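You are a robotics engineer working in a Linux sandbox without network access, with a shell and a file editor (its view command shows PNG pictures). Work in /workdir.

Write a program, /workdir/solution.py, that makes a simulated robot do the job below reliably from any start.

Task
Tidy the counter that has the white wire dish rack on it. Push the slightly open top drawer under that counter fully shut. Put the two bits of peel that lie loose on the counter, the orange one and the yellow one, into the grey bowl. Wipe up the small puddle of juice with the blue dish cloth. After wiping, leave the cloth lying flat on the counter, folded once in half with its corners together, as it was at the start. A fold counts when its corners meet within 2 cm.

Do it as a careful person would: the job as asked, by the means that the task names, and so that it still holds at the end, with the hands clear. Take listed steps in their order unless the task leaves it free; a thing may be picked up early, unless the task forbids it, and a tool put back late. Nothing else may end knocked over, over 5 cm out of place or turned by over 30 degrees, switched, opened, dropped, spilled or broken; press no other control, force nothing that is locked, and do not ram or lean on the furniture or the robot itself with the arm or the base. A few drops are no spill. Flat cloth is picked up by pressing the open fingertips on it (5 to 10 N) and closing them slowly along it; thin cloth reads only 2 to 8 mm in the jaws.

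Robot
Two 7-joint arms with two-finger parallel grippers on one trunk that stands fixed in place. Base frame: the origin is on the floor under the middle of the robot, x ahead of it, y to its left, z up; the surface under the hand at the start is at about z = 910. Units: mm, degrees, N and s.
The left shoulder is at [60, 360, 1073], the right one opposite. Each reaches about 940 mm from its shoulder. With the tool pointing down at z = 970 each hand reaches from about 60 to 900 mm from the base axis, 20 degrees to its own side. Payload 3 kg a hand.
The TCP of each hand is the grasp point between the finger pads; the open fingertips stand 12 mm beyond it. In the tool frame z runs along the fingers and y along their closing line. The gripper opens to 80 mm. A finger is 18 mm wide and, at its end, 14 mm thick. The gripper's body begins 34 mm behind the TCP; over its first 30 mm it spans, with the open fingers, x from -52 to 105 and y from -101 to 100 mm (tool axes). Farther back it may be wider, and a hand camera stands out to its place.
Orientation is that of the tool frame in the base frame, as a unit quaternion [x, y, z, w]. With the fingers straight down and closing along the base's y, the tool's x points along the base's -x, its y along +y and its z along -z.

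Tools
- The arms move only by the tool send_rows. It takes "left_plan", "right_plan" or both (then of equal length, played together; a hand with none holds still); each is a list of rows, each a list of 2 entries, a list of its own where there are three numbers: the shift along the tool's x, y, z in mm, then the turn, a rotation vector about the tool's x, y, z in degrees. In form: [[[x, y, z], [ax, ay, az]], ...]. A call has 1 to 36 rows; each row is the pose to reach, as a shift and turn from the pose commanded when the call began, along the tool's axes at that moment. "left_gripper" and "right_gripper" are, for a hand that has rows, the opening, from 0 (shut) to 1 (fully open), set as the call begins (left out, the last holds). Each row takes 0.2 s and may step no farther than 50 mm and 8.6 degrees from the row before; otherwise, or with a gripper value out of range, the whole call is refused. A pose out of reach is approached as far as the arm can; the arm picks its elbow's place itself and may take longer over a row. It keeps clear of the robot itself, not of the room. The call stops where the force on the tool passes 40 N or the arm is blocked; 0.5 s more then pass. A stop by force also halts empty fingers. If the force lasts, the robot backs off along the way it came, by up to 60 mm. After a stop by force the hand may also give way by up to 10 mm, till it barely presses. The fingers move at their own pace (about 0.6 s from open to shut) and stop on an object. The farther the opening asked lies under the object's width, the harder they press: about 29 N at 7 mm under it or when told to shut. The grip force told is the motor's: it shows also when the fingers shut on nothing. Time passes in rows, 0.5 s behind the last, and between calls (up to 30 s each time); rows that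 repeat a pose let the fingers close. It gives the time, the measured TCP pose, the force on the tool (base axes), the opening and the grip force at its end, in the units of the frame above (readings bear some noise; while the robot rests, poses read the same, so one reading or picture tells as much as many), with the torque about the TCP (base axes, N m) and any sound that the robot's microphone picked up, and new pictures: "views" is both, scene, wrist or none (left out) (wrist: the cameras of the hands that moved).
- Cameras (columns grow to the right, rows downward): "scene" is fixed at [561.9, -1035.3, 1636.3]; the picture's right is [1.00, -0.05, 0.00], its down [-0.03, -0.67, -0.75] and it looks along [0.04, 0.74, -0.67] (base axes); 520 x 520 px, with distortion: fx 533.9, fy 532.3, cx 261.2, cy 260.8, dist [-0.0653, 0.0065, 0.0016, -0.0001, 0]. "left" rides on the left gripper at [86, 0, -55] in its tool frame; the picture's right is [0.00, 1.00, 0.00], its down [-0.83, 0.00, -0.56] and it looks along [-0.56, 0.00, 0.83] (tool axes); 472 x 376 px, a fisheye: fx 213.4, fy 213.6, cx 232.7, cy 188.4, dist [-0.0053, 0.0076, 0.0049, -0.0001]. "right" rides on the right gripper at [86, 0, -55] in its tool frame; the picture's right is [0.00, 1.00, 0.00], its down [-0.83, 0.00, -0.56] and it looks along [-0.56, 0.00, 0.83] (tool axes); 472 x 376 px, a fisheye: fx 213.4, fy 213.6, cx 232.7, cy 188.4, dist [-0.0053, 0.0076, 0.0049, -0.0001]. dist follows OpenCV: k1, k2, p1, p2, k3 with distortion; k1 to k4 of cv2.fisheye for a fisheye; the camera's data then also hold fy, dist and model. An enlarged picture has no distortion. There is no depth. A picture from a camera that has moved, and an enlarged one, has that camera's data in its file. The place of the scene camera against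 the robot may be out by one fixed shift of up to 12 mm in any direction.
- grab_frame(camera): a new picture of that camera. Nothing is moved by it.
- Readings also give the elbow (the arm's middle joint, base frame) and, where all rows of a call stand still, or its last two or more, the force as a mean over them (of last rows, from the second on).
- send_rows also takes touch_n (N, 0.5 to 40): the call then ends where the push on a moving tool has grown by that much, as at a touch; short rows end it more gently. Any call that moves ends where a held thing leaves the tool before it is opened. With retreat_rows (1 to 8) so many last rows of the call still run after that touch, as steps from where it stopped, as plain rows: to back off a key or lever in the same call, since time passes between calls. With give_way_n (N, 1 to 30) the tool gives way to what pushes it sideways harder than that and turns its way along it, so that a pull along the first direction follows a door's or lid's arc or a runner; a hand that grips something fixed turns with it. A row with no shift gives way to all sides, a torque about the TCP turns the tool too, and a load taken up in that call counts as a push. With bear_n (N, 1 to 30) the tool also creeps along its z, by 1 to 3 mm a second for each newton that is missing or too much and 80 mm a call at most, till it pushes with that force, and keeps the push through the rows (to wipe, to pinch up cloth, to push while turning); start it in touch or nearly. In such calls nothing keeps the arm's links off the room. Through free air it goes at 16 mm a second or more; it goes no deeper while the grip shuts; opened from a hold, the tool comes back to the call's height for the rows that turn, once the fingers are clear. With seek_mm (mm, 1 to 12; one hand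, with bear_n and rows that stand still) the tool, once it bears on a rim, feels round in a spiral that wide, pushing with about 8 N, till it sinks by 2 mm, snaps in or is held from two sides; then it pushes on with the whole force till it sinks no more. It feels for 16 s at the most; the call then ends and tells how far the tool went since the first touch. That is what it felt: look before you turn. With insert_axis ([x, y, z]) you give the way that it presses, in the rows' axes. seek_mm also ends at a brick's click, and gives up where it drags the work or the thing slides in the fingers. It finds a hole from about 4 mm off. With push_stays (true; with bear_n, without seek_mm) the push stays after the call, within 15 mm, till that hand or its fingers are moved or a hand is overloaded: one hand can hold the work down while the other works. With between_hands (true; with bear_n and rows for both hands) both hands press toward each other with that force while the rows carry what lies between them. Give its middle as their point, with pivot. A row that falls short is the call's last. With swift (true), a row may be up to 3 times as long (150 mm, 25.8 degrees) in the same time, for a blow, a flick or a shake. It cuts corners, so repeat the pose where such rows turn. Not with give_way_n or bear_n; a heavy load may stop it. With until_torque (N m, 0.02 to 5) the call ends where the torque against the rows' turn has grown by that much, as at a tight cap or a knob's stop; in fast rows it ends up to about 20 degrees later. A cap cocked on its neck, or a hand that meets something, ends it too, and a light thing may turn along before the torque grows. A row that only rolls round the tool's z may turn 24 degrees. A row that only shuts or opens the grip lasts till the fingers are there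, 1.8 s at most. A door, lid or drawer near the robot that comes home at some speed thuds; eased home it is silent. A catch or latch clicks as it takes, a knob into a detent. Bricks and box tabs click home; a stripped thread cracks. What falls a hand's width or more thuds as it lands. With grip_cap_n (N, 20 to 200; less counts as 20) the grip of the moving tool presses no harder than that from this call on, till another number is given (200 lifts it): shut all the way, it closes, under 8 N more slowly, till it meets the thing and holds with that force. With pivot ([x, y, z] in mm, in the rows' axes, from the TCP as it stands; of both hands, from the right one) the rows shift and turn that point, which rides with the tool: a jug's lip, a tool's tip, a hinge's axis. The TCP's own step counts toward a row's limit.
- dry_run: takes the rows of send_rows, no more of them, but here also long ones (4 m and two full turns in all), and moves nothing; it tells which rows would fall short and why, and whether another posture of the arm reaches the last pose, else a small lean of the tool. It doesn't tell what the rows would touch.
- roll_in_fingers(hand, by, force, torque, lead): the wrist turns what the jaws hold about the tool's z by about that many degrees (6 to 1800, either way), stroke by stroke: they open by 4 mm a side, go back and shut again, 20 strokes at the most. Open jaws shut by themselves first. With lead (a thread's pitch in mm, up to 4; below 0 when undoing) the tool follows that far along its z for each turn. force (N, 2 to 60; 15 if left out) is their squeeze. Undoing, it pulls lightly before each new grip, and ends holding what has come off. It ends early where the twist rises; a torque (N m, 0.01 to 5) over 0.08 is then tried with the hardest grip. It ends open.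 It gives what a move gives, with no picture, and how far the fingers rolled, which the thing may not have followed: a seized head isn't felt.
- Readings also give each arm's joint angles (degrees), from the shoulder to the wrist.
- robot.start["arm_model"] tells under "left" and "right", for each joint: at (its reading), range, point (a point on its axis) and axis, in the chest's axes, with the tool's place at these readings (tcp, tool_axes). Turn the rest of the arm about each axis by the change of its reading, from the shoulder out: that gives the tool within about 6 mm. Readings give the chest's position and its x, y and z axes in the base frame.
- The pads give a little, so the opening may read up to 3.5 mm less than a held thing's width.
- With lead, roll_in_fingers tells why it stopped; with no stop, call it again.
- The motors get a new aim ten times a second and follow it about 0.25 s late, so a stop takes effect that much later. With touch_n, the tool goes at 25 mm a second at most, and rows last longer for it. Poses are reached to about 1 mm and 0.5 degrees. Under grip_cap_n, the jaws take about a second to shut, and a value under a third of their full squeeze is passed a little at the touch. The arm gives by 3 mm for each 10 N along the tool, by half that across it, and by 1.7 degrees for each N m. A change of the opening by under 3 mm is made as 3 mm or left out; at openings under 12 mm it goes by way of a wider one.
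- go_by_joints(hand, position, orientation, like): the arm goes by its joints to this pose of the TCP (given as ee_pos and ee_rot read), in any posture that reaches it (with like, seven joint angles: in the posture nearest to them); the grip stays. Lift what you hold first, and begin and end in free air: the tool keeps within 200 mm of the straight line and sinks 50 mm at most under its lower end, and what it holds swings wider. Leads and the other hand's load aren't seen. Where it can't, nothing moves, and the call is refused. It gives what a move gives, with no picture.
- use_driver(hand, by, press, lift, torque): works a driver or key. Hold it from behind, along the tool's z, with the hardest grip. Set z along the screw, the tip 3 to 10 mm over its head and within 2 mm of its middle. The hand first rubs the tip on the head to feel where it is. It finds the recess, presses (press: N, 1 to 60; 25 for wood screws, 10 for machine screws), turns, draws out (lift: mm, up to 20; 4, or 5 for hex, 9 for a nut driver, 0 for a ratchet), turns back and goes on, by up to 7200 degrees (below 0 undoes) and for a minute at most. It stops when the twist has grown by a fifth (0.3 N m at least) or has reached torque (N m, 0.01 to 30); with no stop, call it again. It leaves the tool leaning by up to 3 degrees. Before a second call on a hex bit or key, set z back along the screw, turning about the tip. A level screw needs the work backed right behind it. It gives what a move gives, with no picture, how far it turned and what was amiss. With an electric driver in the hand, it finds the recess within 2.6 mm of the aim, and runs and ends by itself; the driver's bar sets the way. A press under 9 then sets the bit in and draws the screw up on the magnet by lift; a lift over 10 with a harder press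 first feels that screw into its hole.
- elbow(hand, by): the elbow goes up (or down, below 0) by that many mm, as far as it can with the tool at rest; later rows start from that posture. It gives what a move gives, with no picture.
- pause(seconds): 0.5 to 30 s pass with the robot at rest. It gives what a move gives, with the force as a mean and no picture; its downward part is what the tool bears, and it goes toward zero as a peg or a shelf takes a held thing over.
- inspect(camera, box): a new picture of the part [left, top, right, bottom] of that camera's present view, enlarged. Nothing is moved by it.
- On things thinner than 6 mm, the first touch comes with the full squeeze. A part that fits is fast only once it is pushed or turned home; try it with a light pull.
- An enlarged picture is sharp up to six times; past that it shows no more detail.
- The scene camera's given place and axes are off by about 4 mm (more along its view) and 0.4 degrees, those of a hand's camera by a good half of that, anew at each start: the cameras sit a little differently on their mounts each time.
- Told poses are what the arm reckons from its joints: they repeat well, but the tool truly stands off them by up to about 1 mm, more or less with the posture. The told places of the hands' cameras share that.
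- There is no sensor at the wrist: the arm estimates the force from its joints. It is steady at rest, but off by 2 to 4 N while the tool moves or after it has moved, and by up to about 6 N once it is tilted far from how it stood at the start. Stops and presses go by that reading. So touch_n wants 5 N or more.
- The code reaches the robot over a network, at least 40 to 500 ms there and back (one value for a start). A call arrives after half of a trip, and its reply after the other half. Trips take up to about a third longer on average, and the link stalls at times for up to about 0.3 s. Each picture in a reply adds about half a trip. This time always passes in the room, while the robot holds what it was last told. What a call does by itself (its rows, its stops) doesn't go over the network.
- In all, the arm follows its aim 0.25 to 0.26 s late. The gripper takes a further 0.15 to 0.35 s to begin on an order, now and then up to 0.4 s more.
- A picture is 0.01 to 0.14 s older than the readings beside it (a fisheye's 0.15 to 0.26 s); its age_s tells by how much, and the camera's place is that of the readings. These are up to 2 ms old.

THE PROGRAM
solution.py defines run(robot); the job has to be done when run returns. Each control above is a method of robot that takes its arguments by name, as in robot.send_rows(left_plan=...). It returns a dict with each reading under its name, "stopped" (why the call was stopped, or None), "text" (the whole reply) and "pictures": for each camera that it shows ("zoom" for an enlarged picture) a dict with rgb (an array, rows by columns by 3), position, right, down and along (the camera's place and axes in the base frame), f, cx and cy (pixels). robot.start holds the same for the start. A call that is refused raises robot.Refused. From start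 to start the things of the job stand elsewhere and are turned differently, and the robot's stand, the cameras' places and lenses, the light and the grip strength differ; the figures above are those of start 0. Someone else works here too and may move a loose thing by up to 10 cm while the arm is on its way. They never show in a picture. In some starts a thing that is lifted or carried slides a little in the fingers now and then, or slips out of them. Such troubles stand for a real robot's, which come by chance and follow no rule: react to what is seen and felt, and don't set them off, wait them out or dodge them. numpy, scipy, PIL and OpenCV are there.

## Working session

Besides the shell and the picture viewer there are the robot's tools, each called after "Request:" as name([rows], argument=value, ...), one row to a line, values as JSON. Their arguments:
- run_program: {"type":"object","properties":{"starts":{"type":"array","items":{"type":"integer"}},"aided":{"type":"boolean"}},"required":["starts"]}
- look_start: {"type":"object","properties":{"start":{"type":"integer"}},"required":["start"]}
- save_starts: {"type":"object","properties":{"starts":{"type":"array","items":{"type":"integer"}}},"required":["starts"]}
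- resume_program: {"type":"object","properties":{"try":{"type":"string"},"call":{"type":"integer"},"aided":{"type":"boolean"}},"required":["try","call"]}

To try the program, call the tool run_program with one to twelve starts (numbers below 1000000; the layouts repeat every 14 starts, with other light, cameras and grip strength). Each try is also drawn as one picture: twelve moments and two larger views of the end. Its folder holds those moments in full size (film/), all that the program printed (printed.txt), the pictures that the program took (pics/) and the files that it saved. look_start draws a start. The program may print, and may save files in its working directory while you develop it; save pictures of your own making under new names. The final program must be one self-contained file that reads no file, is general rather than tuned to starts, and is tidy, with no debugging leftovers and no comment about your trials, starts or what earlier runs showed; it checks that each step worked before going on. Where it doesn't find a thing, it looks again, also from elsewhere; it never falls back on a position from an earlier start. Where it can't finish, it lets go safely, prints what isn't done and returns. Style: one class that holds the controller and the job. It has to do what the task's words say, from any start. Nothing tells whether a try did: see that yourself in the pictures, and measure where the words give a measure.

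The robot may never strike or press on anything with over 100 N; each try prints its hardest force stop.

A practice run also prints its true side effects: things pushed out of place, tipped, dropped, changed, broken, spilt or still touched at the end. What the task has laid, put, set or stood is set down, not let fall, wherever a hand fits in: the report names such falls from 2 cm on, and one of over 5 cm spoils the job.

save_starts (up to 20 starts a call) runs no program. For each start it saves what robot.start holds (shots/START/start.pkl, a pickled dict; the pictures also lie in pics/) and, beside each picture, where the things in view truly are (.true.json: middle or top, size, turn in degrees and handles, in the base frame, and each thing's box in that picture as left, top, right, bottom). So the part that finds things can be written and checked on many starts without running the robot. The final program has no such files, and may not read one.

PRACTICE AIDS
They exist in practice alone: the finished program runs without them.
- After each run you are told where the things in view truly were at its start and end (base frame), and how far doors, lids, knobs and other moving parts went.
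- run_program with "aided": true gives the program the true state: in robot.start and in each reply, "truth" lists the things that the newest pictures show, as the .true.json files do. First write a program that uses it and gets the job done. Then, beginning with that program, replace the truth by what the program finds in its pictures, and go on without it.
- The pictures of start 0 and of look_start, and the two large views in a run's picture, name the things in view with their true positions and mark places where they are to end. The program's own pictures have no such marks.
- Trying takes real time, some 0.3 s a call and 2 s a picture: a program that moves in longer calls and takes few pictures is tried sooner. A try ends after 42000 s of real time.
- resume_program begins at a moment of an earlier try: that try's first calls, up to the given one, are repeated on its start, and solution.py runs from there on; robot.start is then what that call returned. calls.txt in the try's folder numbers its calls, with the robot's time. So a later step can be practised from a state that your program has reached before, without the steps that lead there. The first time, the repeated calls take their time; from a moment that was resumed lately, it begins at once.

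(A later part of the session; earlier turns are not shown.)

```bash
cd /workdir && ls && wc -l src/*.py && cat src/10_head.py src/20_frame.py src/30_pictures.py
```

```text
build.sh
dev
pics
runs
shots
solution.py
src
start0
view
   79 src/10_head.py
  173 src/20_frame.py
  182 src/30_pictures.py
  188 src/40_things.py
  107 src/50_drawer.py
  153 src/60_peels.py
   97 src/70_wipe.py
   31 src/80_job.py
 1010 total
"""Tidy the counter: shut the drawer, put the peels into the bowl, wipe up the juice.

The hands' cameras first find the counter's front edge. From then on all places are in the
counter frame (u, v, h), in mm: u runs from that edge into the counter, v along the edge and
h up from the counter's top. Angles are in degrees. One hand works while the other is parked.
"""
import itertools
from types import SimpleNamespace

import cv2
import numpy as np
from scipy import ndimage
from scipy.spatial.transform import Rotation

HANDS = ("left", "right")
PEELS = ("orange peel", "yellow peel")
UP = np.array([0.0, 0.0, 1.0])
INWARD = np.array([1.0, 0.0, 0.0])
FINGERS_DOWN = Rotation.from_quat([0, 1, 0, 0])
MOST_ROWS = 36

# The gripper; its parts are boxes (x, y and z ranges) in the tool frame.
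FULL_OPENING = 80.0
FINGERTIP = 12.0
HAND_PARTS = (
    ((-23, 23), (-101, 101), (-60, -34)),
    ((-32, 32), (-101, 101), (-125, -70)),
    ((-52, -25), (-16, 16), (-96, -52)),
    ((70, 105), (-16, 16), (-80, -42)),
    ((-50, 50), (-50, 50), (-310, -130)),
)

# Sizes of the room and its things.
NOMINAL_TOP = 910.0
COUNTER_DEPTH = 480.0
CUPBOARD_U, CUPBOARD_H = 300.0, 450.0
TALL_THING = 135.0
FLAT_THING = 14.0
CLOTH_HEIGHT = 7.0
BOWL_RADIUS, BOWL_HEIGHT = 63.5, 46.0
KNOB_STANDS_OUT = 21.0

# The map of the counter's top: its corner, its size and the side of a cell.
MAP_CORNER, MAP_SIZE, MAP_CELL = np.array([-90.0, -900.0]), np.array([630.0, 1800.0]), 3.0

# Heights of the TCP. At LOOK_H, up to LOOK_U, the hand clears both the things and the cupboards.
LOOK_U, LOOK_H = 190.0, 160.0
HOVER_H = 110.0
CARRY_H = 74.0
CLOSE_H = 50.0
RELEASE_H = 36.0

# Where the hand stands in front of the counter to look at the drawers and to turn level.
FRONT_U, FRONT_H = -190.0, 190.0
PUSH_TILT = 75.0
PUSH_POSTURE = (45, 45, 10, 115, -125, 70, -110)

# How hard the fingertips press on the cloth, in N.
PRESS = 8.0

# The most crowding (see CounterTidier.crowding) that a pose of the hand may have.
TOO_CROWDED = 0.55


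class CounterTidier:
    """The controller of both arms, and the job. A step that can't go on raises RuntimeError."""

    def __init__(self, robot):
        self.robot = robot
        self.state = robot.start
        self.origin = np.array([0.0, 0.0, NOMINAL_TOP])
        self.frame = Rotation.identity()
        self.span = (0.0, 0.0)
        self.top_felt = False
        self.parked = set()
        self.holding = None
        self.views = []
        self.things = {}
        self.cloth_at_first = None

    # ------------------------------------------------------------------ frames and reach

    def to_base(self, point):
        return self.origin + self.frame.apply(np.array(point, float))

    def from_base(self, point):
        return self.frame.inv().apply(np.array(point, float) - self.origin)

    def pose(self, hand):
        rot = self.frame.inv() * Rotation.from_quat(self.state[f"{hand}_ee_rot"])
        return self.from_base(self.state[f"{hand}_ee_pos"]), rot

    def opening(self, hand):
        return self.state[f"{hand}_grip_width"]

    @staticmethod
    def heading(angle):
        return np.array([np.cos(np.radians(angle)), np.sin(np.radians(angle))])

    @staticmethod
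    def upright(yaw, tilt=0.0):
        """Fingers down, the camera looking towards yaw; tilt swings the fingers that way too."""
        return Rotation.from_euler("yz", [-tilt, yaw], degrees=True) * FINGERS_DOWN

    @staticmethod
    def yaw_of(rot):
        gaze = rot.apply([-1.0, 0.0, 0.0])
        return np.degrees(np.arctan2(gaze[1], gaze[0]))

    def shoulder(self, hand):
        point = self.robot.start["arm_model"][hand]["point"][0]
        return self.from_base(self.state["chest position"] + point @ np.array(self.state["chest axes"]))

    def bearing(self, hand, place):
        """Direction and distance from a shoulder to a place, seen from above."""
        way = place[:2] - self.shoulder(hand)[:2]
        return np.degrees(np.arctan2(way[1], way[0])), np.linalg.norm(way)

    def handier(self, *places):
        """The hand that has to stretch or fold least to work at all these places."""
        return min(HANDS, key=lambda hand: max(abs(self.bearing(hand, place)[1] - 520) for place in places))

    def arm(self, hand, angles):
        """TCP, tool axes, joint places and joint axes at these joint angles, in the chest's axes."""
        model = self.robot.start["arm_model"][hand]
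        turn, shift, places, axes = np.eye(3), np.zeros(3), [], []
        for point, axis, change in zip(np.array(model["point"]), np.array(model["axis"]), angles - model["at"]):
            places.append(turn @ point + shift)
            axes.append(turn @ axis)
            joint = cv2.Rodrigues(axis * np.radians(change))[0]
            turn, shift = turn @ joint, shift + turn @ (point - joint @ point)
        return turn @ model["tcp"] + shift, turn @ np.transpose(model["tool_axes"]), np.array(places), np.array(axes)

    def posture(self, hand, point, rot, seed):
        """Joint angles near the seed for a pose and how far they stay from their limits (0: out of reach)."""
        chest = np.array(self.state["chest axes"])
        goal = chest @ (self.to_base(point) - self.state["chest position"])
        goal_axes = chest @ (self.frame * rot).as_matrix()
        low, high = np.transpose(self.robot.start["arm_model"][hand]["range"])
        angles = np.array(seed, float)
        for _ in range(30):
            tcp, tool_axes, places, axes = self.arm(hand, angles)
            error = np.append((goal - tcp) / 300, cv2.Rodrigues(goal_axes @ tool_axes.T)[0])
            size = np.linalg.norm(error)
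            if size < 0.002:
                return angles, min(np.min(angles - low), np.min(high - angles))
            jacobian = np.vstack([np.cross(axes, tcp - places).T / 300, axes.T])
            change = jacobian.T @ np.linalg.solve(jacobian @ jacobian.T + 0.003 * np.eye(6), error * min(1, 0.4 / size))
            angles = np.clip(angles + np.degrees(change), low, high)
        return angles, 0.0

    def reaches(self, hand, rot, *points):
        """Whether an arm, elbow up, reaches these points with some length and joint travel to spare."""
        for point in points:
            direction, _ = self.bearing(hand, point)
            farther = point + np.append(12 * self.heading(direction), 0)
            if self.posture(hand, farther, rot, self.elbow_up(hand, point, rot))[1] < 8:
                return False
        return True

    def elbow_up(self, hand, point, rot):
        """Rough joint angles of the usual posture for a pose with the fingers down."""
        direction, distance = self.bearing(hand, point)
        twist = (direction - self.yaw_of(rot) + 180) % 360 - 180
        side = 1 if hand == "right" else -1
        swing = side * (direction + self.frame.as_euler("xyz", degrees=True)[2])
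        return np.array([swing, (distance - 520) / 8, 0, 190 - distance / 6, 0, 90, side * twist])

    # ------------------------------------------------------------------ moving

    def path(self, hand, waypoints, step):
        """Poses from the present one through the waypoints, at most a step and 8 degrees apart."""
        point, rot = self.pose(hand)
        poses = []
        for goal, goal_rot in waypoints:
            shift, turn = goal - point, (rot.inv() * goal_rot).as_rotvec(degrees=True)
            count = int(max(np.linalg.norm(shift) / step, np.linalg.norm(turn) / 8)) + 1
            poses += [(point + part * shift, rot * Rotation.from_rotvec(part * turn, degrees=True))
                      for part in np.arange(1, count + 1) / count]
            point, rot = np.array(goal, float), goal_rot
        return poses

    def rows(self, hand, poses):
        point, rot = self.pose(hand)
        return [[rot.inv().apply(goal - point).tolist(), (rot.inv() * goal_rot).as_rotvec(degrees=True).tolist()]
                for goal, goal_rot in poses]

    def send(self, hand, waypoints, step=40.0, rest=0, opening=None, **options):
        """Play the waypoints, then rest for so many rows. Returns why the hand stopped short, or None."""
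        self.parked.discard(hand)
        poses = self.path(hand, waypoints, step)
        poses += poses[-1:] * rest
        if opening is not None:
            options[f"{hand}_gripper"] = min(opening / FULL_OPENING, 1.0)
        for first in range(0, len(poses), MOST_ROWS):
            plan = self.rows(hand, poses[first:first + MOST_ROWS])
            self.state = self.robot.send_rows(**{f"{hand}_plan": plan}, **options)
            if self.state["stopped"]:
                break
        return self.state["stopped"]

    def move(self, hand, *waypoints, look=False, **options):
        """Go through the waypoints and check the arrival. With look, survey the counter from there."""
        if look:
            options.update(views="wrist", rest=1)
        stopped = self.send(hand, waypoints, **options)
        if stopped or np.linalg.norm(self.pose(hand)[0] - waypoints[-1][0]) > 10:
            raise RuntimeError(f"the {hand} hand did not arrive ({stopped or 'out of reach'})")
        if look:
            self.views.append(self.read_view(hand))
            self.survey(self.views[-1])

    def lower(self, hand, place, lowest, expected):
        """Lower the hand over a place till it touches something. Returns whether it got below the expected height.

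        The force reading drifts, so after a stop above that height the hand feels again.
        """
        for _ in range(3):
            point, rot = self.pose(hand)
            self.send(hand, [(np.append(place, h), rot) for h in (point[2] - 3, lowest)], step=3.5, touch_n=5.5)
            height = self.pose(hand)[0][2]
            if height < expected or height > point[2] - 2:
                break
        return height < expected

    def move_by_joints(self, hand, point, rot, like):
        self.parked.discard(hand)
        self.state = self.robot.go_by_joints(hand=hand, position=self.to_base(point).tolist(),
                                             orientation=(self.frame * rot).as_quat().tolist(), like=like.tolist())
        if self.state["stopped"]:
            raise RuntimeError(f"the {hand} arm could not change its posture ({self.state['stopped']})")

    def way_up(self, hand):
        """Waypoints that lift a hand to where it can travel freely."""
        point, rot = self.pose(hand)
        waypoints = [(np.append(point[:2], HOVER_H), rot)] if point[2] < HOVER_H else []
        if point[2] < LOOK_H - 10:
            waypoints.append((np.array([min(point[0], LOOK_U), point[1], LOOK_H]), rot))
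        return waypoints

    def park(self, hand):
        """Put a hand, open, high in front of its own shoulder and out of the other arm's way."""
        if hand not in self.parked:
            yaw = (15 if hand == "left" else -15) - self.frame.as_euler("xyz", degrees=True)[2]
            point = np.append(self.shoulder(hand)[:2] + 350 * self.heading(yaw), 260.0)
            if self.way_up(hand):
                self.move(hand, *self.way_up(hand))
            self.move(hand, (point, self.upright(yaw)), step=48, opening=FULL_OPENING)
            self.parked.add(hand)

    def make_way_for(self, hand):
        self.park("left" if hand == "right" else "right")
    # ------------------------------------------------------------------ pictures

    def camera(self, view):
        """Place of a view's camera and its axes (rows: right, down, along)."""
        pic = view.pic
        axes = self.frame.inv().apply(np.array([pic["right"], pic["down"], pic["along"]], float))
        return self.from_base(pic["position"]), axes

    def project(self, view, points):
        """Pixels at which a hand's fisheye camera sees these points."""
        pic = view.pic
        place, axes = self.camera(view)
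        local = (np.asarray(points, float) - place) @ axes.T
        spread = np.hypot(local[..., 0], local[..., 1]) + 1e-9
        angle = np.arctan2(spread, local[..., 2])
        scale = angle * np.polyval([*pic["dist"][::-1], 1.0], angle ** 2) / spread
        return local[..., :2] * scale[..., None] * [pic["f"], pic["fy"]] + [pic["cx"], pic["cy"]]

    def ray(self, view, pixel):
        """Origin and direction of the line of sight through a pixel."""
        pic = view.pic
        lens = np.array([[pic["f"], 0, pic["cx"]], [0, pic["fy"], pic["cy"]], [0, 0, 1.0]])
        flat = cv2.fisheye.undistortPoints(np.array([[pixel]], float), lens, np.array(pic["dist"], float))
        place, axes = self.camera(view)
        direction = np.append(flat.ravel(), 1.0) @ axes
        return place, direction / np.linalg.norm(direction)

    @staticmethod
    def meet(rays):
        """The point nearest to all rays, and by how much the worst of them misses it."""
        across = [np.eye(3) - np.outer(direction, direction) for _, direction in rays]
        point = np.linalg.lstsq(sum(across), sum(a @ o for a, (o, _) in zip(across, rays)), rcond=None)[0]
        return point, max(np.linalg.norm(a @ (point - o)) for a, (o, _) in zip(across, rays))

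    @staticmethod
    def disc(radius):
        size = 2 * int(round(radius)) + 1
        return cv2.getStructuringElement(cv2.MORPH_ELLIPSE, (size, size))

    def grow(self, mask, radius):
        """A mask widened by so many cells, or narrowed if the radius is below 0."""
        change = cv2.dilate if radius > 0 else cv2.erode
        return change(mask.astype(np.uint8), self.disc(abs(radius))) > 0

    def unhidden(self, view, hand):
        """The pixels that show the room rather than the lens's surround or the gripper."""
        pic = view.pic
        height, width = pic["rgb"].shape[:2]
        tcp, rot = self.pose(hand)
        mask = np.zeros((height, width), np.uint8)
        cv2.circle(mask, (round(pic["cx"]), round(pic["cy"])), width // 2 - 10, 1, -1)

        def pixels(points):
            return self.project(view, tcp + rot.apply(np.array(points, float))).round().astype(np.int32)

        lip = pixels([[25, y, -34] for y in np.linspace(-130, 130, 41)])
        cv2.fillPoly(mask, [np.vstack([[[0, lip[0, 1]]], lip, [[width, lip[-1, 1]], [width, height], [0, height]]])], 0)
        gap = self.opening(hand) / 2
        pad, root = [(gap, 12), (gap + 15, 12), (gap, -10), (gap + 15, -10)], [(gap + 2, -34), (gap + 29, -34)]
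        parts = [[[x, side * y, z] for x in (-10, 10) for y, z in outline]
                 for side in (-1, 1) for outline in (pad, pad[2:] + root)]
        if hand == self.holding:
            parts.append(list(itertools.product((-27, 27), (-gap - 4, gap + 4), (-2, 16))))
        for part in parts:
            cv2.fillConvexPoly(mask, cv2.convexHull(pixels(part)), 0)
        return self.grow(mask, -4)

    def read_view(self, hand):
        """Turn the hand's newest picture into layers that do not depend on light and colour cast.

        The layers are the logarithms of red over green, of green over blue and of the brightness,
        the strength of edges against the grain, and whether the pixel shows the room.
        """
        view = SimpleNamespace(pic=self.state["pictures"][hand])
        shown = self.unhidden(view, hand)
        logs = np.log(cv2.GaussianBlur(view.pic["rgb"].astype(np.float32), (0, 0), 0.8) + 2)
        tint = logs[..., :2] - logs[..., 1:]
        for tolerance in (0.3, 0.15, 0.1):
            tint = tint - np.median(tint[shown & (np.abs(tint.sum(2)) < tolerance)], axis=0)
        light = logs.mean(2)
        smooth = cv2.GaussianBlur(light, (0, 0), 0.8)
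        edge = np.hypot(*np.gradient(smooth))
        edge /= max(0.022, 4.5 * np.percentile(edge[shown], 25))
        view.layers = np.dstack([tint, light, edge]).astype(np.float32)
        view.shown = shown.astype(np.uint8)
        return view

    def top_down(self, view, corner, size, cell, height=0.0):
        """A view's layers as seen from straight above, for things at the given height."""
        u, v = np.meshgrid(*(np.arange(c, c + s, cell) for c, s in zip(corner, size)), indexing="ij")
        pixels = self.project(view, np.dstack([u, v, np.full_like(u, height)])).astype(np.float32)
        red, yellow, light, edge = cv2.split(cv2.remap(view.layers, pixels, None, cv2.INTER_LINEAR))
        shown = cv2.remap(view.shown, pixels, None, cv2.INTER_NEAREST) > 0
        place, _ = self.camera(view)
        shown &= np.hypot(u - place[0], v - place[1]) < 2.6 * (place[2] - height)
        return SimpleNamespace(places=np.dstack([u, v]), red=red, yellow=yellow, warm=red + yellow,
                               light=light, edge=edge, shown=shown, cell=cell)

    def around(self, view, centre, radius, cell, height=0.0):
        return self.top_down(view, np.asarray(centre[:2], float) - radius, (2 * radius, 2 * radius), cell, height)

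    @staticmethod
    def patches(top, mask, smallest):
        """The connected parts of a mask that cover at least so many square mm."""
        labels, _ = ndimage.label(mask & top.shown)
        areas = np.bincount(labels.ravel())[1:] * top.cell ** 2
        return [labels == label for label in np.flatnonzero(areas >= smallest) + 1]

    def grey_areas(self, top, smallest):
        """The patches of a top-down map that are smooth and grey."""
        plain = top.shown & (top.edge < 1) & (np.abs(top.warm) < 0.2) & (np.abs(top.red) < 0.15)
        return self.patches(top, self.grow(self.grow(plain, -2), 2), smallest)

    # ------------------------------------------------------------------ finding the counter

    def counter_outline(self, view):
        """Points and inward normals of the outline of the grey top that the peels and juice lie on."""
        top = self.top_down(view, self.camera(view)[0][:2] - 800, (1600, 1600), 4.0)
        best, most = None, 20
        for region in map(ndimage.binary_fill_holes, self.grey_areas(top, 30000)):
            litter = np.count_nonzero(region & top.shown & (top.warm > 0.6))
            if litter > most:
                best, most = region, litter
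        if best is None:
            return np.zeros((0, 2)), np.zeros((0, 2))
        outline = best & ~self.grow(best, -1) & self.grow(top.shown, -4)
        normals = np.dstack(np.gradient(cv2.GaussianBlur(best.astype(np.float32), (0, 0), 3)))[outline]
        return top.places[outline], normals / (np.linalg.norm(normals, axis=1, keepdims=True) + 1e-9)

    def fit_front_edge(self):
        """Set the counter frame on the longest straight piece of the outline that faces the robot."""
        points, normals = map(np.vstack, zip(*(self.counter_outline(view) for view in self.views)))
        best, direction = np.zeros(len(points), bool), 0.0
        for angle in np.radians(np.arange(-110, 110, 1.0)):
            inward = np.array([np.cos(angle), np.sin(angle)])
            depth = points @ inward
            facing = (normals @ inward > 0.85) & (depth > 200)
            if facing.any():
                votes = np.convolve(np.bincount((depth[facing] / 4).astype(int)), np.ones(6), "same")
                on_line = facing & (np.abs(depth - 4 * votes.argmax()) < 12)
                if on_line.sum() > best.sum():
                    best, direction = on_line, angle
        if best.sum() < 50:
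            return False
        self.origin[:2] = points[best].mean(axis=0)
        self.frame = Rotation.from_euler("z", direction)
        self.frame = self.frame * Rotation.from_euler("z", self.front_skew())
        inward = self.frame.apply([1.0, 0.0, 0.0])[:2]
        self.origin[:2] = inward * np.percentile(points[best] @ inward, 10)
        self.span = np.percentile(points[best] @ [-inward[1], inward[0]], [5, 95])
        return True

    def front_skew(self):
        """The angle (radians) from the frame's v axis to the long straight lines of the counter's front."""
        angles = np.radians(np.arange(-10, 10, 0.2))
        sharpness = np.zeros(len(angles))
        for view in self.views:
            top = self.top_down(view, (-110, -450), (190, 900), 2.5)
            slope = np.gradient(top.light, axis=0)
            usable = top.shown & (np.abs(slope) > 0.02)
            u, v = top.places[usable].T
            strip = np.floor(v / 150) + 3
            for index, angle in enumerate(angles):
                line = 800 * strip + 2 * (u + v * np.tan(angle) + 200)
                steps = np.bincount(line.astype(int), slope[usable], 1).astype(float)
                sharpness[index] += np.sum(ndimage.gaussian_filter1d(steps, 4) ** 2)
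        return angles[sharpness.argmax()]

    def find_counter(self):
        """Set the counter frame from the hands' first pictures, or else from views to either side."""
        self.views = [self.read_view(hand) for hand in HANDS]
        glances = itertools.product((0, 35, -35), HANDS)
        while not self.fit_front_edge():
            yaw, hand = next(glances, (None, None))
            if hand is None:
                raise RuntimeError("the counter was not found")
            point = np.append(self.shoulder(hand)[:2] + 430 * self.heading(yaw), 320.0)
            self.send(hand, [(point, self.upright(yaw))], rest=1, views="wrist")
            self.views.append(self.read_view(hand))
        for view in self.views:
            self.survey(view)
        self.cloth_at_first = self.things.get("cloth")
```

```bash
cd /workdir && cat src/40_things.py src/50_drawer.py
```

```text
    # ------------------------------------------------------------------ finding the things

    def describe(self, view, top, patch, height):
        """Middle, direction and size of a patch of the counter's map, for a thing of this height."""
        eye, _ = self.camera(view)
        shrink = 1 - height / eye[2]
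        points = eye[:2] + (top.places[patch] - eye[:2]) * shrink
        centre = points.mean(axis=0)
        _, _, axes = np.linalg.svd(points - centre, full_matrices=False)
        size = np.ptp(np.percentile(points @ axes.T, [1, 99], axis=0), axis=0) + top.cell / 2
        return SimpleNamespace(centre=centre, points=points, size=size, view=view, patch=patch,
                               angle=np.degrees(np.arctan2(axes[0, 1], axes[0, 0])),
                               area=len(points) * (top.cell * shrink) ** 2)

    @staticmethod
    def blue(top):
        return top.shown & (top.red < -0.18) & (top.yellow < -0.27)

    @staticmethod
    def peel_kind(red, warm):
        """Index into PEELS: orange has much more red over green than yellow has."""
        return np.where(red > 0.25 * warm, 0, 1)

    def find_flat_things(self, view, top, bare):
        """The cloth, the juice and the peels on the bare counter, as far as the view shows them whole."""
        whole = self.grow(top.shown, -1)
        found = {}
        for patch in self.patches(top, self.blue(top), 12000):
            if whole[patch].all() and bare[self.grow(patch, 7) & ~patch].mean() > 0.2:
                found["cloth"] = self.describe(view, top, patch, CLOTH_HEIGHT)
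        for patch in self.patches(top, top.warm > 0.42, 350):
            ring = self.grow(patch, 7) & ~self.grow(patch, 3) & top.shown
            if not whole[patch].all() or np.count_nonzero(ring & bare) <= 0.35 * ring.sum():
                continue
            light = top.light - np.median(top.light[ring & bare])
            if patch.sum() * top.cell ** 2 > 2000 and np.median(top.yellow[patch] - light[patch]) < 0.42:
                found["juice"] = self.describe(view, top, patch, 0.0)
                patch = max(self.patches(top, patch & (top.yellow - light > 0.5), 500), key=np.sum, default=None)
            if patch is not None and np.median(light[patch]) > -0.45:
                peel = self.describe(view, top, patch, FLAT_THING / 2)
                if peel.area < 2400 and 0 < peel.centre[0] < COUNTER_DEPTH - 50:
                    found[PEELS[self.peel_kind(np.median(top.red[patch]), np.median(top.warm[patch]))]] = peel
        return found

    def find_bowl(self, view):
        """The grey ring of the bowl's size, at the height of its rim and in smooth surroundings, or None."""
        if self.camera(view)[0][2] < BOWL_HEIGHT + 45:
            return None
        top = self.top_down(view, MAP_CORNER, MAP_SIZE, 2.0, BOWL_HEIGHT)
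        du, dv = np.gradient(cv2.GaussianBlur(top.light, (0, 0), 0.8))
        weight = self.grow(top.shown, -2) / (du ** 2 + dv ** 2 + 0.02 ** 2)
        u, v = np.mgrid[-48:49, -48:49] * top.cell
        twice = 2 * np.arctan2(v, u)

        def round_ring(layer, factor=1.0, radius=BOWL_RADIUS, width=2.5):
            ring = np.exp(-((np.hypot(u, v) - radius) / width) ** 2)
            return cv2.filter2D(layer.astype(np.float32), -1, factor * ring / ring.sum(), borderType=cv2.BORDER_CONSTANT)

        roundness = round_ring((du ** 2 - dv ** 2) * weight, np.cos(twice)) + round_ring(2 * du * dv * weight, np.sin(twice))
        roundness /= np.maximum(round_ring(weight > 0), 0.6)
        coloured = round_ring(top.shown & ((np.abs(top.warm) > 0.3) | (np.abs(top.red) > 0.25)))
        cluttered = round_ring(top.shown & (top.edge > 1.5), radius=BOWL_RADIUS + 20, width=8)
        depth = top.places[..., 0]
        roundness[(coloured > 0.2) | (cluttered > 0.33) | (depth < 30) | (depth > COUNTER_DEPTH - 80)] = 0
        peak = np.unravel_index(roundness.argmax(), roundness.shape)
        if roundness[peak] < 0.42:
            return None
        centre = top.places[peak]
        inside = np.linalg.norm(top.places - centre, axis=2) < BOWL_RADIUS
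        return SimpleNamespace(centre=centre, points=top.places[inside], view=view, score=roundness[peak], clutter=cluttered[peak])

    def behind_bowl(self, view, top):
        """The cells of the counter's map that the bowl covers or hides in this view."""
        covered = np.zeros_like(top.shown)
        eye, _ = self.camera(view)
        if "bowl" in self.things and eye[2] > BOWL_HEIGHT + 20:
            for height in np.linspace(0, BOWL_HEIGHT, 4):
                sight = eye[:2] + (top.places - eye[:2]) * (1 - height / eye[2])
                covered |= np.linalg.norm(sight - self.things["bowl"].centre, axis=2) < BOWL_RADIUS - 0.3 * (BOWL_HEIGHT - height)
        return covered

    def survey(self, view):
        """Note the things that a view shows, and where it shows that nothing tall stands."""
        top = self.top_down(view, MAP_CORNER, MAP_SIZE, MAP_CELL)
        bare = sum(self.grey_areas(top, 12000), np.zeros_like(top.shown))
        bowl = self.find_bowl(view)
        if bowl:
            self.things["bowl"] = bowl
        covered = self.behind_bowl(view, top)
        low = bare | self.grow(covered, 5)
        for name, thing in self.find_flat_things(view, top, bare & ~covered).items():
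            low |= self.grow(thing.patch, 5)
            partly_covered = name == "juice" and name in self.things and thing.area < 0.85 * self.things[name].area
            if covered[thing.patch].mean() < 0.5 and not partly_covered:
                self.things[name] = thing
        view.maps = top.shown & (self.camera(view)[0][2] > LOOK_H)
        view.low = low & view.maps

    def sees(self, name):
        """Whether the newest view shows that thing."""
        return name in self.things and self.things[name].view is self.views[-1]

    @staticmethod
    def agree(sighting, other):
        """Whether a second sighting of a thing shows it in the same place."""
        return other is not None and np.linalg.norm(sighting.centre - other.centre) < 15

    def look_at(self, hand, place):
        """Survey the counter from above a place, or from as near to that as the hand reaches."""
        self.make_way_for(hand)
        direction, _ = self.bearing(hand, place)
        rot = self.upright(direction / 2)
        for back in range(0, 400, 35):
            u, v = place - back * self.heading(direction)
            point = np.array([min(u, LOOK_U), v, LOOK_H])
            if self.reaches(hand, rot, point):
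                self.move(hand, *self.way_up(hand), (point, rot), look=True)
                return

    def find(self, name, hand=None):
        """Get a close view of a thing: where it was last seen, or else all along the counter."""
        last = [self.things[name].centre] if name in self.things else []
        row = [np.array([LOOK_U / 2, v]) for v in np.linspace(*self.span, 4)]
        if last:
            row.sort(key=lambda place: abs(place[1] - last[0][1]))
        for place in last + row:
            self.look_at(hand or self.handier(place), place)
            if self.sees(name) and np.linalg.norm(self.things[name].centre - place) > 50:
                place = self.things[name].centre
                self.look_at(hand or self.handier(place), place)
            if self.sees(name):
                return self.things[name]
        raise RuntimeError(f"the {name} was not found")

    # ------------------------------------------------------------------ keeping clear

    @staticmethod
    def cells(points):
        index = np.clip((points[:, :2] - MAP_CORNER) / MAP_CELL, 0, MAP_SIZE / MAP_CELL - 1)
        return tuple(index.round().astype(int).T)

    def obstacles(self, *leave_out):
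        """For tall things, the bowl and flat things: a map of the distance, the height and the room wanted.

        Any part of the counter that the latest views don't show to be low counts as a tall thing.
        """
        shape = self.views[0].low.shape
        low, sightings = np.zeros(shape, bool), np.zeros(shape, int)
        for view in reversed(self.views):
            low |= view.low & (sightings < 3)
            sightings += view.maps
        low[:int((25 - MAP_CORNER[0]) / MAP_CELL)] = True
        bowl, flat = np.zeros((2, *shape), bool)
        for name, thing in self.things.items():
            footprint = np.zeros(shape, bool)
            footprint[self.cells(thing.points)] = True
            low |= self.grow(footprint, 5)
            if name not in leave_out + ("juice",):
                (bowl if name == "bowl" else flat)[footprint] = True
        tall = self.grow(self.grow(~low, -3), 3)
        return [(MAP_CELL * cv2.distanceTransform((~mask).astype(np.uint8), cv2.DIST_L2, 5), height, wanted)
                for mask, height, wanted in ((tall, TALL_THING, 45), (bowl, BOWL_HEIGHT, 15), (flat, FLAT_THING, 10))]

    @staticmethod
    def hand_shape(opening=None):
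        """Points spread over the gripper and the wrist, and over the fingers if their opening is given."""
        fingers = [((-9, 9), (side * opening / 2, side * (opening / 2 + thick)), length) for side in (-1, 1)
                   for thick, length in ((14, (-10, FINGERTIP)), (27, (-34, -22))) if opening]
        return np.vstack([list(itertools.product(*(np.linspace(a, b, int(abs(b - a) / 22) + 2) for a, b in box)))
                          for box in (*HAND_PARTS, *fingers)])

    def crowding(self, obstacles, shape, point, rot):
        """0 where the hand has all the room it wants; each kind of obstacle that it touches adds 1."""
        body = point + rot.apply(shape)
        cells = self.cells(body)
        gaps = [np.hypot(distance[cells], np.maximum(body[:, 2] - height, 0)).min() / wanted
                for distance, height, wanted in obstacles]
        gaps.append(np.hypot(np.maximum(CUPBOARD_U - body[:, 0], 0), np.maximum(CUPBOARD_H - body[:, 2], 0)).min() / 20)
        return np.sum(np.maximum(1 - np.array(gaps), 0) ** 2)

    def best_reachable(self, hand, choices, purpose):
        """The cheapest choice that has room and whose points are in reach, also from above."""
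        for choice in sorted(choices, key=lambda choice: choice.cost + 3 * choice.crowding):
            above = np.append(choice.points[0][:2], HOVER_H)
            if choice.crowding < TOO_CROWDED and self.reaches(hand, choice.rot, above, *choice.points):
                return choice
        raise RuntimeError(f"the {hand} hand has no room or reach to {purpose}")

    # ------------------------------------------------------------------ the drawer

    def knob_rays(self, view):
        """Lines of sight to the small dark spots on bright ground."""
        light = view.layers[..., 2]
        ground = cv2.morphologyEx(light, cv2.MORPH_CLOSE, self.disc(10))
        bright = np.percentile(light[view.shown > 0], 70)
        dark = (ground - light > 0.75) & (ground > bright - 0.1) & (view.shown > 0)
        _, _, stats, centres = cv2.connectedComponentsWithStats(dark.astype(np.uint8))
        return [self.ray(view, centre) for (_, _, width, height, area), centre in zip(stats[1:], centres[1:])
                if 12 < area < 400 and max(width, height) < 2.5 * min(width, height) and area > 0.35 * width * height]

    @staticmethod
    def viewpoints(middle):
        return [np.array([FRONT_U, middle + side, LOOK_H]) for side in (-100, 100)]

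    def locate_knobs(self, hand, middle):
        """The knobs under the counter, from two views to either side of v = middle."""
        self.make_way_for(hand)
        sights = []
        for place in sorted(self.viewpoints(middle), key=lambda place: abs(place[1] - self.pose(hand)[0][1])):
            self.move(hand, (place, self.upright(0)), rest=1, views="wrist")
            sights.append(self.knob_rays(self.read_view(hand)))
        crossings = [self.meet(pair) for pair in itertools.product(*sights)]
        return [point for point, miss in crossings if miss < 5 and -140 < point[0] < 60 and -600 < point[2] < -70]

    @staticmethod
    def stands_out(knob, knobs):
        """By how much a knob stands in front of the others in its row and column, or None if none are seen."""
        others = [other[0] for other in knobs if np.abs(other - knob)[1:].min() < 20 < np.abs(other - knob)[1:].max() - 60]
        return np.median(others) - knob[0] if others else None

    def find_open_drawer(self):
        """The knob of the top row that stands out, and by how much."""
        for middle in (0.0, 200.0, -200.0, 350.0, -350.0):
            places = self.viewpoints(middle)
            if min(self.bearing(hand, place)[1] for hand in HANDS for place in places) < 280:
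                continue
            knobs = self.locate_knobs(self.handier(*places), middle)
            for knob in sorted(knobs, key=lambda knob: knob[0]):
                travel = self.stands_out(knob, knobs)
                if knob[2] > -220 and travel is not None and travel > 12:
                    return knob, travel
        raise RuntimeError("no open top drawer was found")

    def plan_push(self, knob, travel):
        """Arm, posture and way for pushing beside the knob, with the hand level under the counter's edge."""
        shut = knob[0] + travel + KNOB_STANDS_OUT - FINGERTIP - 3
        plans = []
        for hand, side in itertools.product(HANDS, (-60, 60)):
            rot = self.upright(0, PUSH_TILT) * Rotation.from_euler("z", 90 if hand == "right" else -90, degrees=True)
            v, h = knob[1] + side, knob[2] - 28
            way = np.array([[FRONT_U, v, FRONT_H], [FRONT_U + 40, v, h + 150], [knob[0] - 50, v, h], [shut, v, h]])
            angles, margins = PUSH_POSTURE, []
            for point in way[::-1]:
                angles, margin = self.posture(hand, point, rot, angles)
                margins.append(margin)
            plans.append(SimpleNamespace(hand=hand, rot=rot, way=way, like=angles, margin=min(margins)))
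        return sorted((plan for plan in plans if plan.margin > 5), key=lambda plan: -plan.margin)

    def push_home(self, plan):
        """Ease the drawer home, pushing harder only while it stops short, and end with a firm press."""
        hand, shut = plan.hand, plan.way[-1]
        for force in (12, 22, 34):
            far = self.pose(hand)[0][0] < shut[0] - 10
            if far and self.send(hand, [(shut - 8 * INWARD, plan.rot)], step=4, touch_n=force):
                continue
            self.send(hand, [(shut + 9 * INWARD, plan.rot)], step=0.5, touch_n=force)
            if self.pose(hand)[0][0] > shut[0] - 6:
                break
        self.send(hand, [(self.pose(hand)[0] + 12 * INWARD, plan.rot)], step=1.5, touch_n=max(force, 18))

    def push_drawer(self, plan):
        """Turn the hand level above the counter's height, dive to the drawer, push, and come back."""
        hand = plan.hand
        waypoints = [(point, plan.rot) for point in plan.way[:-1]]
        top = plan.way[0], self.upright(0)
        self.make_way_for(hand)
        self.move(hand, top, opening=0)
        usual = np.array(self.state[f"{hand}_joint angles"])
        self.move_by_joints(hand, *waypoints[0], plan.like)
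        try:
            self.move(hand, *waypoints[1:])
            self.push_home(plan)
        finally:
            height = self.pose(hand)[0][2]
            self.move(hand, *[waypoint for waypoint in waypoints[::-1] if waypoint[0][2] > height - 20])
            self.move_by_joints(hand, *top, usual)

    def shut_drawer(self):
        """Push until the drawer's knob is seen flush with its neighbours."""
        knob, travel = self.find_open_drawer()
        for attempt in range(3):
            plans = self.plan_push(knob, travel)
            if not plans:
                raise RuntimeError("the drawer is out of reach")
            plan = plans[attempt % len(plans)]
            self.push_drawer(plan)
            knobs = self.locate_knobs(plan.hand, plan.way[0][1])
            knob = next((other for other in knobs if np.linalg.norm(other[1:] - knob[1:]) < 30), None)
            travel = None if knob is None else self.stands_out(knob, knobs)
            if travel is None:
                raise RuntimeError("the drawer was pushed, but its knob was not seen again")
            if travel < 7:
                return
        raise RuntimeError("the drawer is still open")
```

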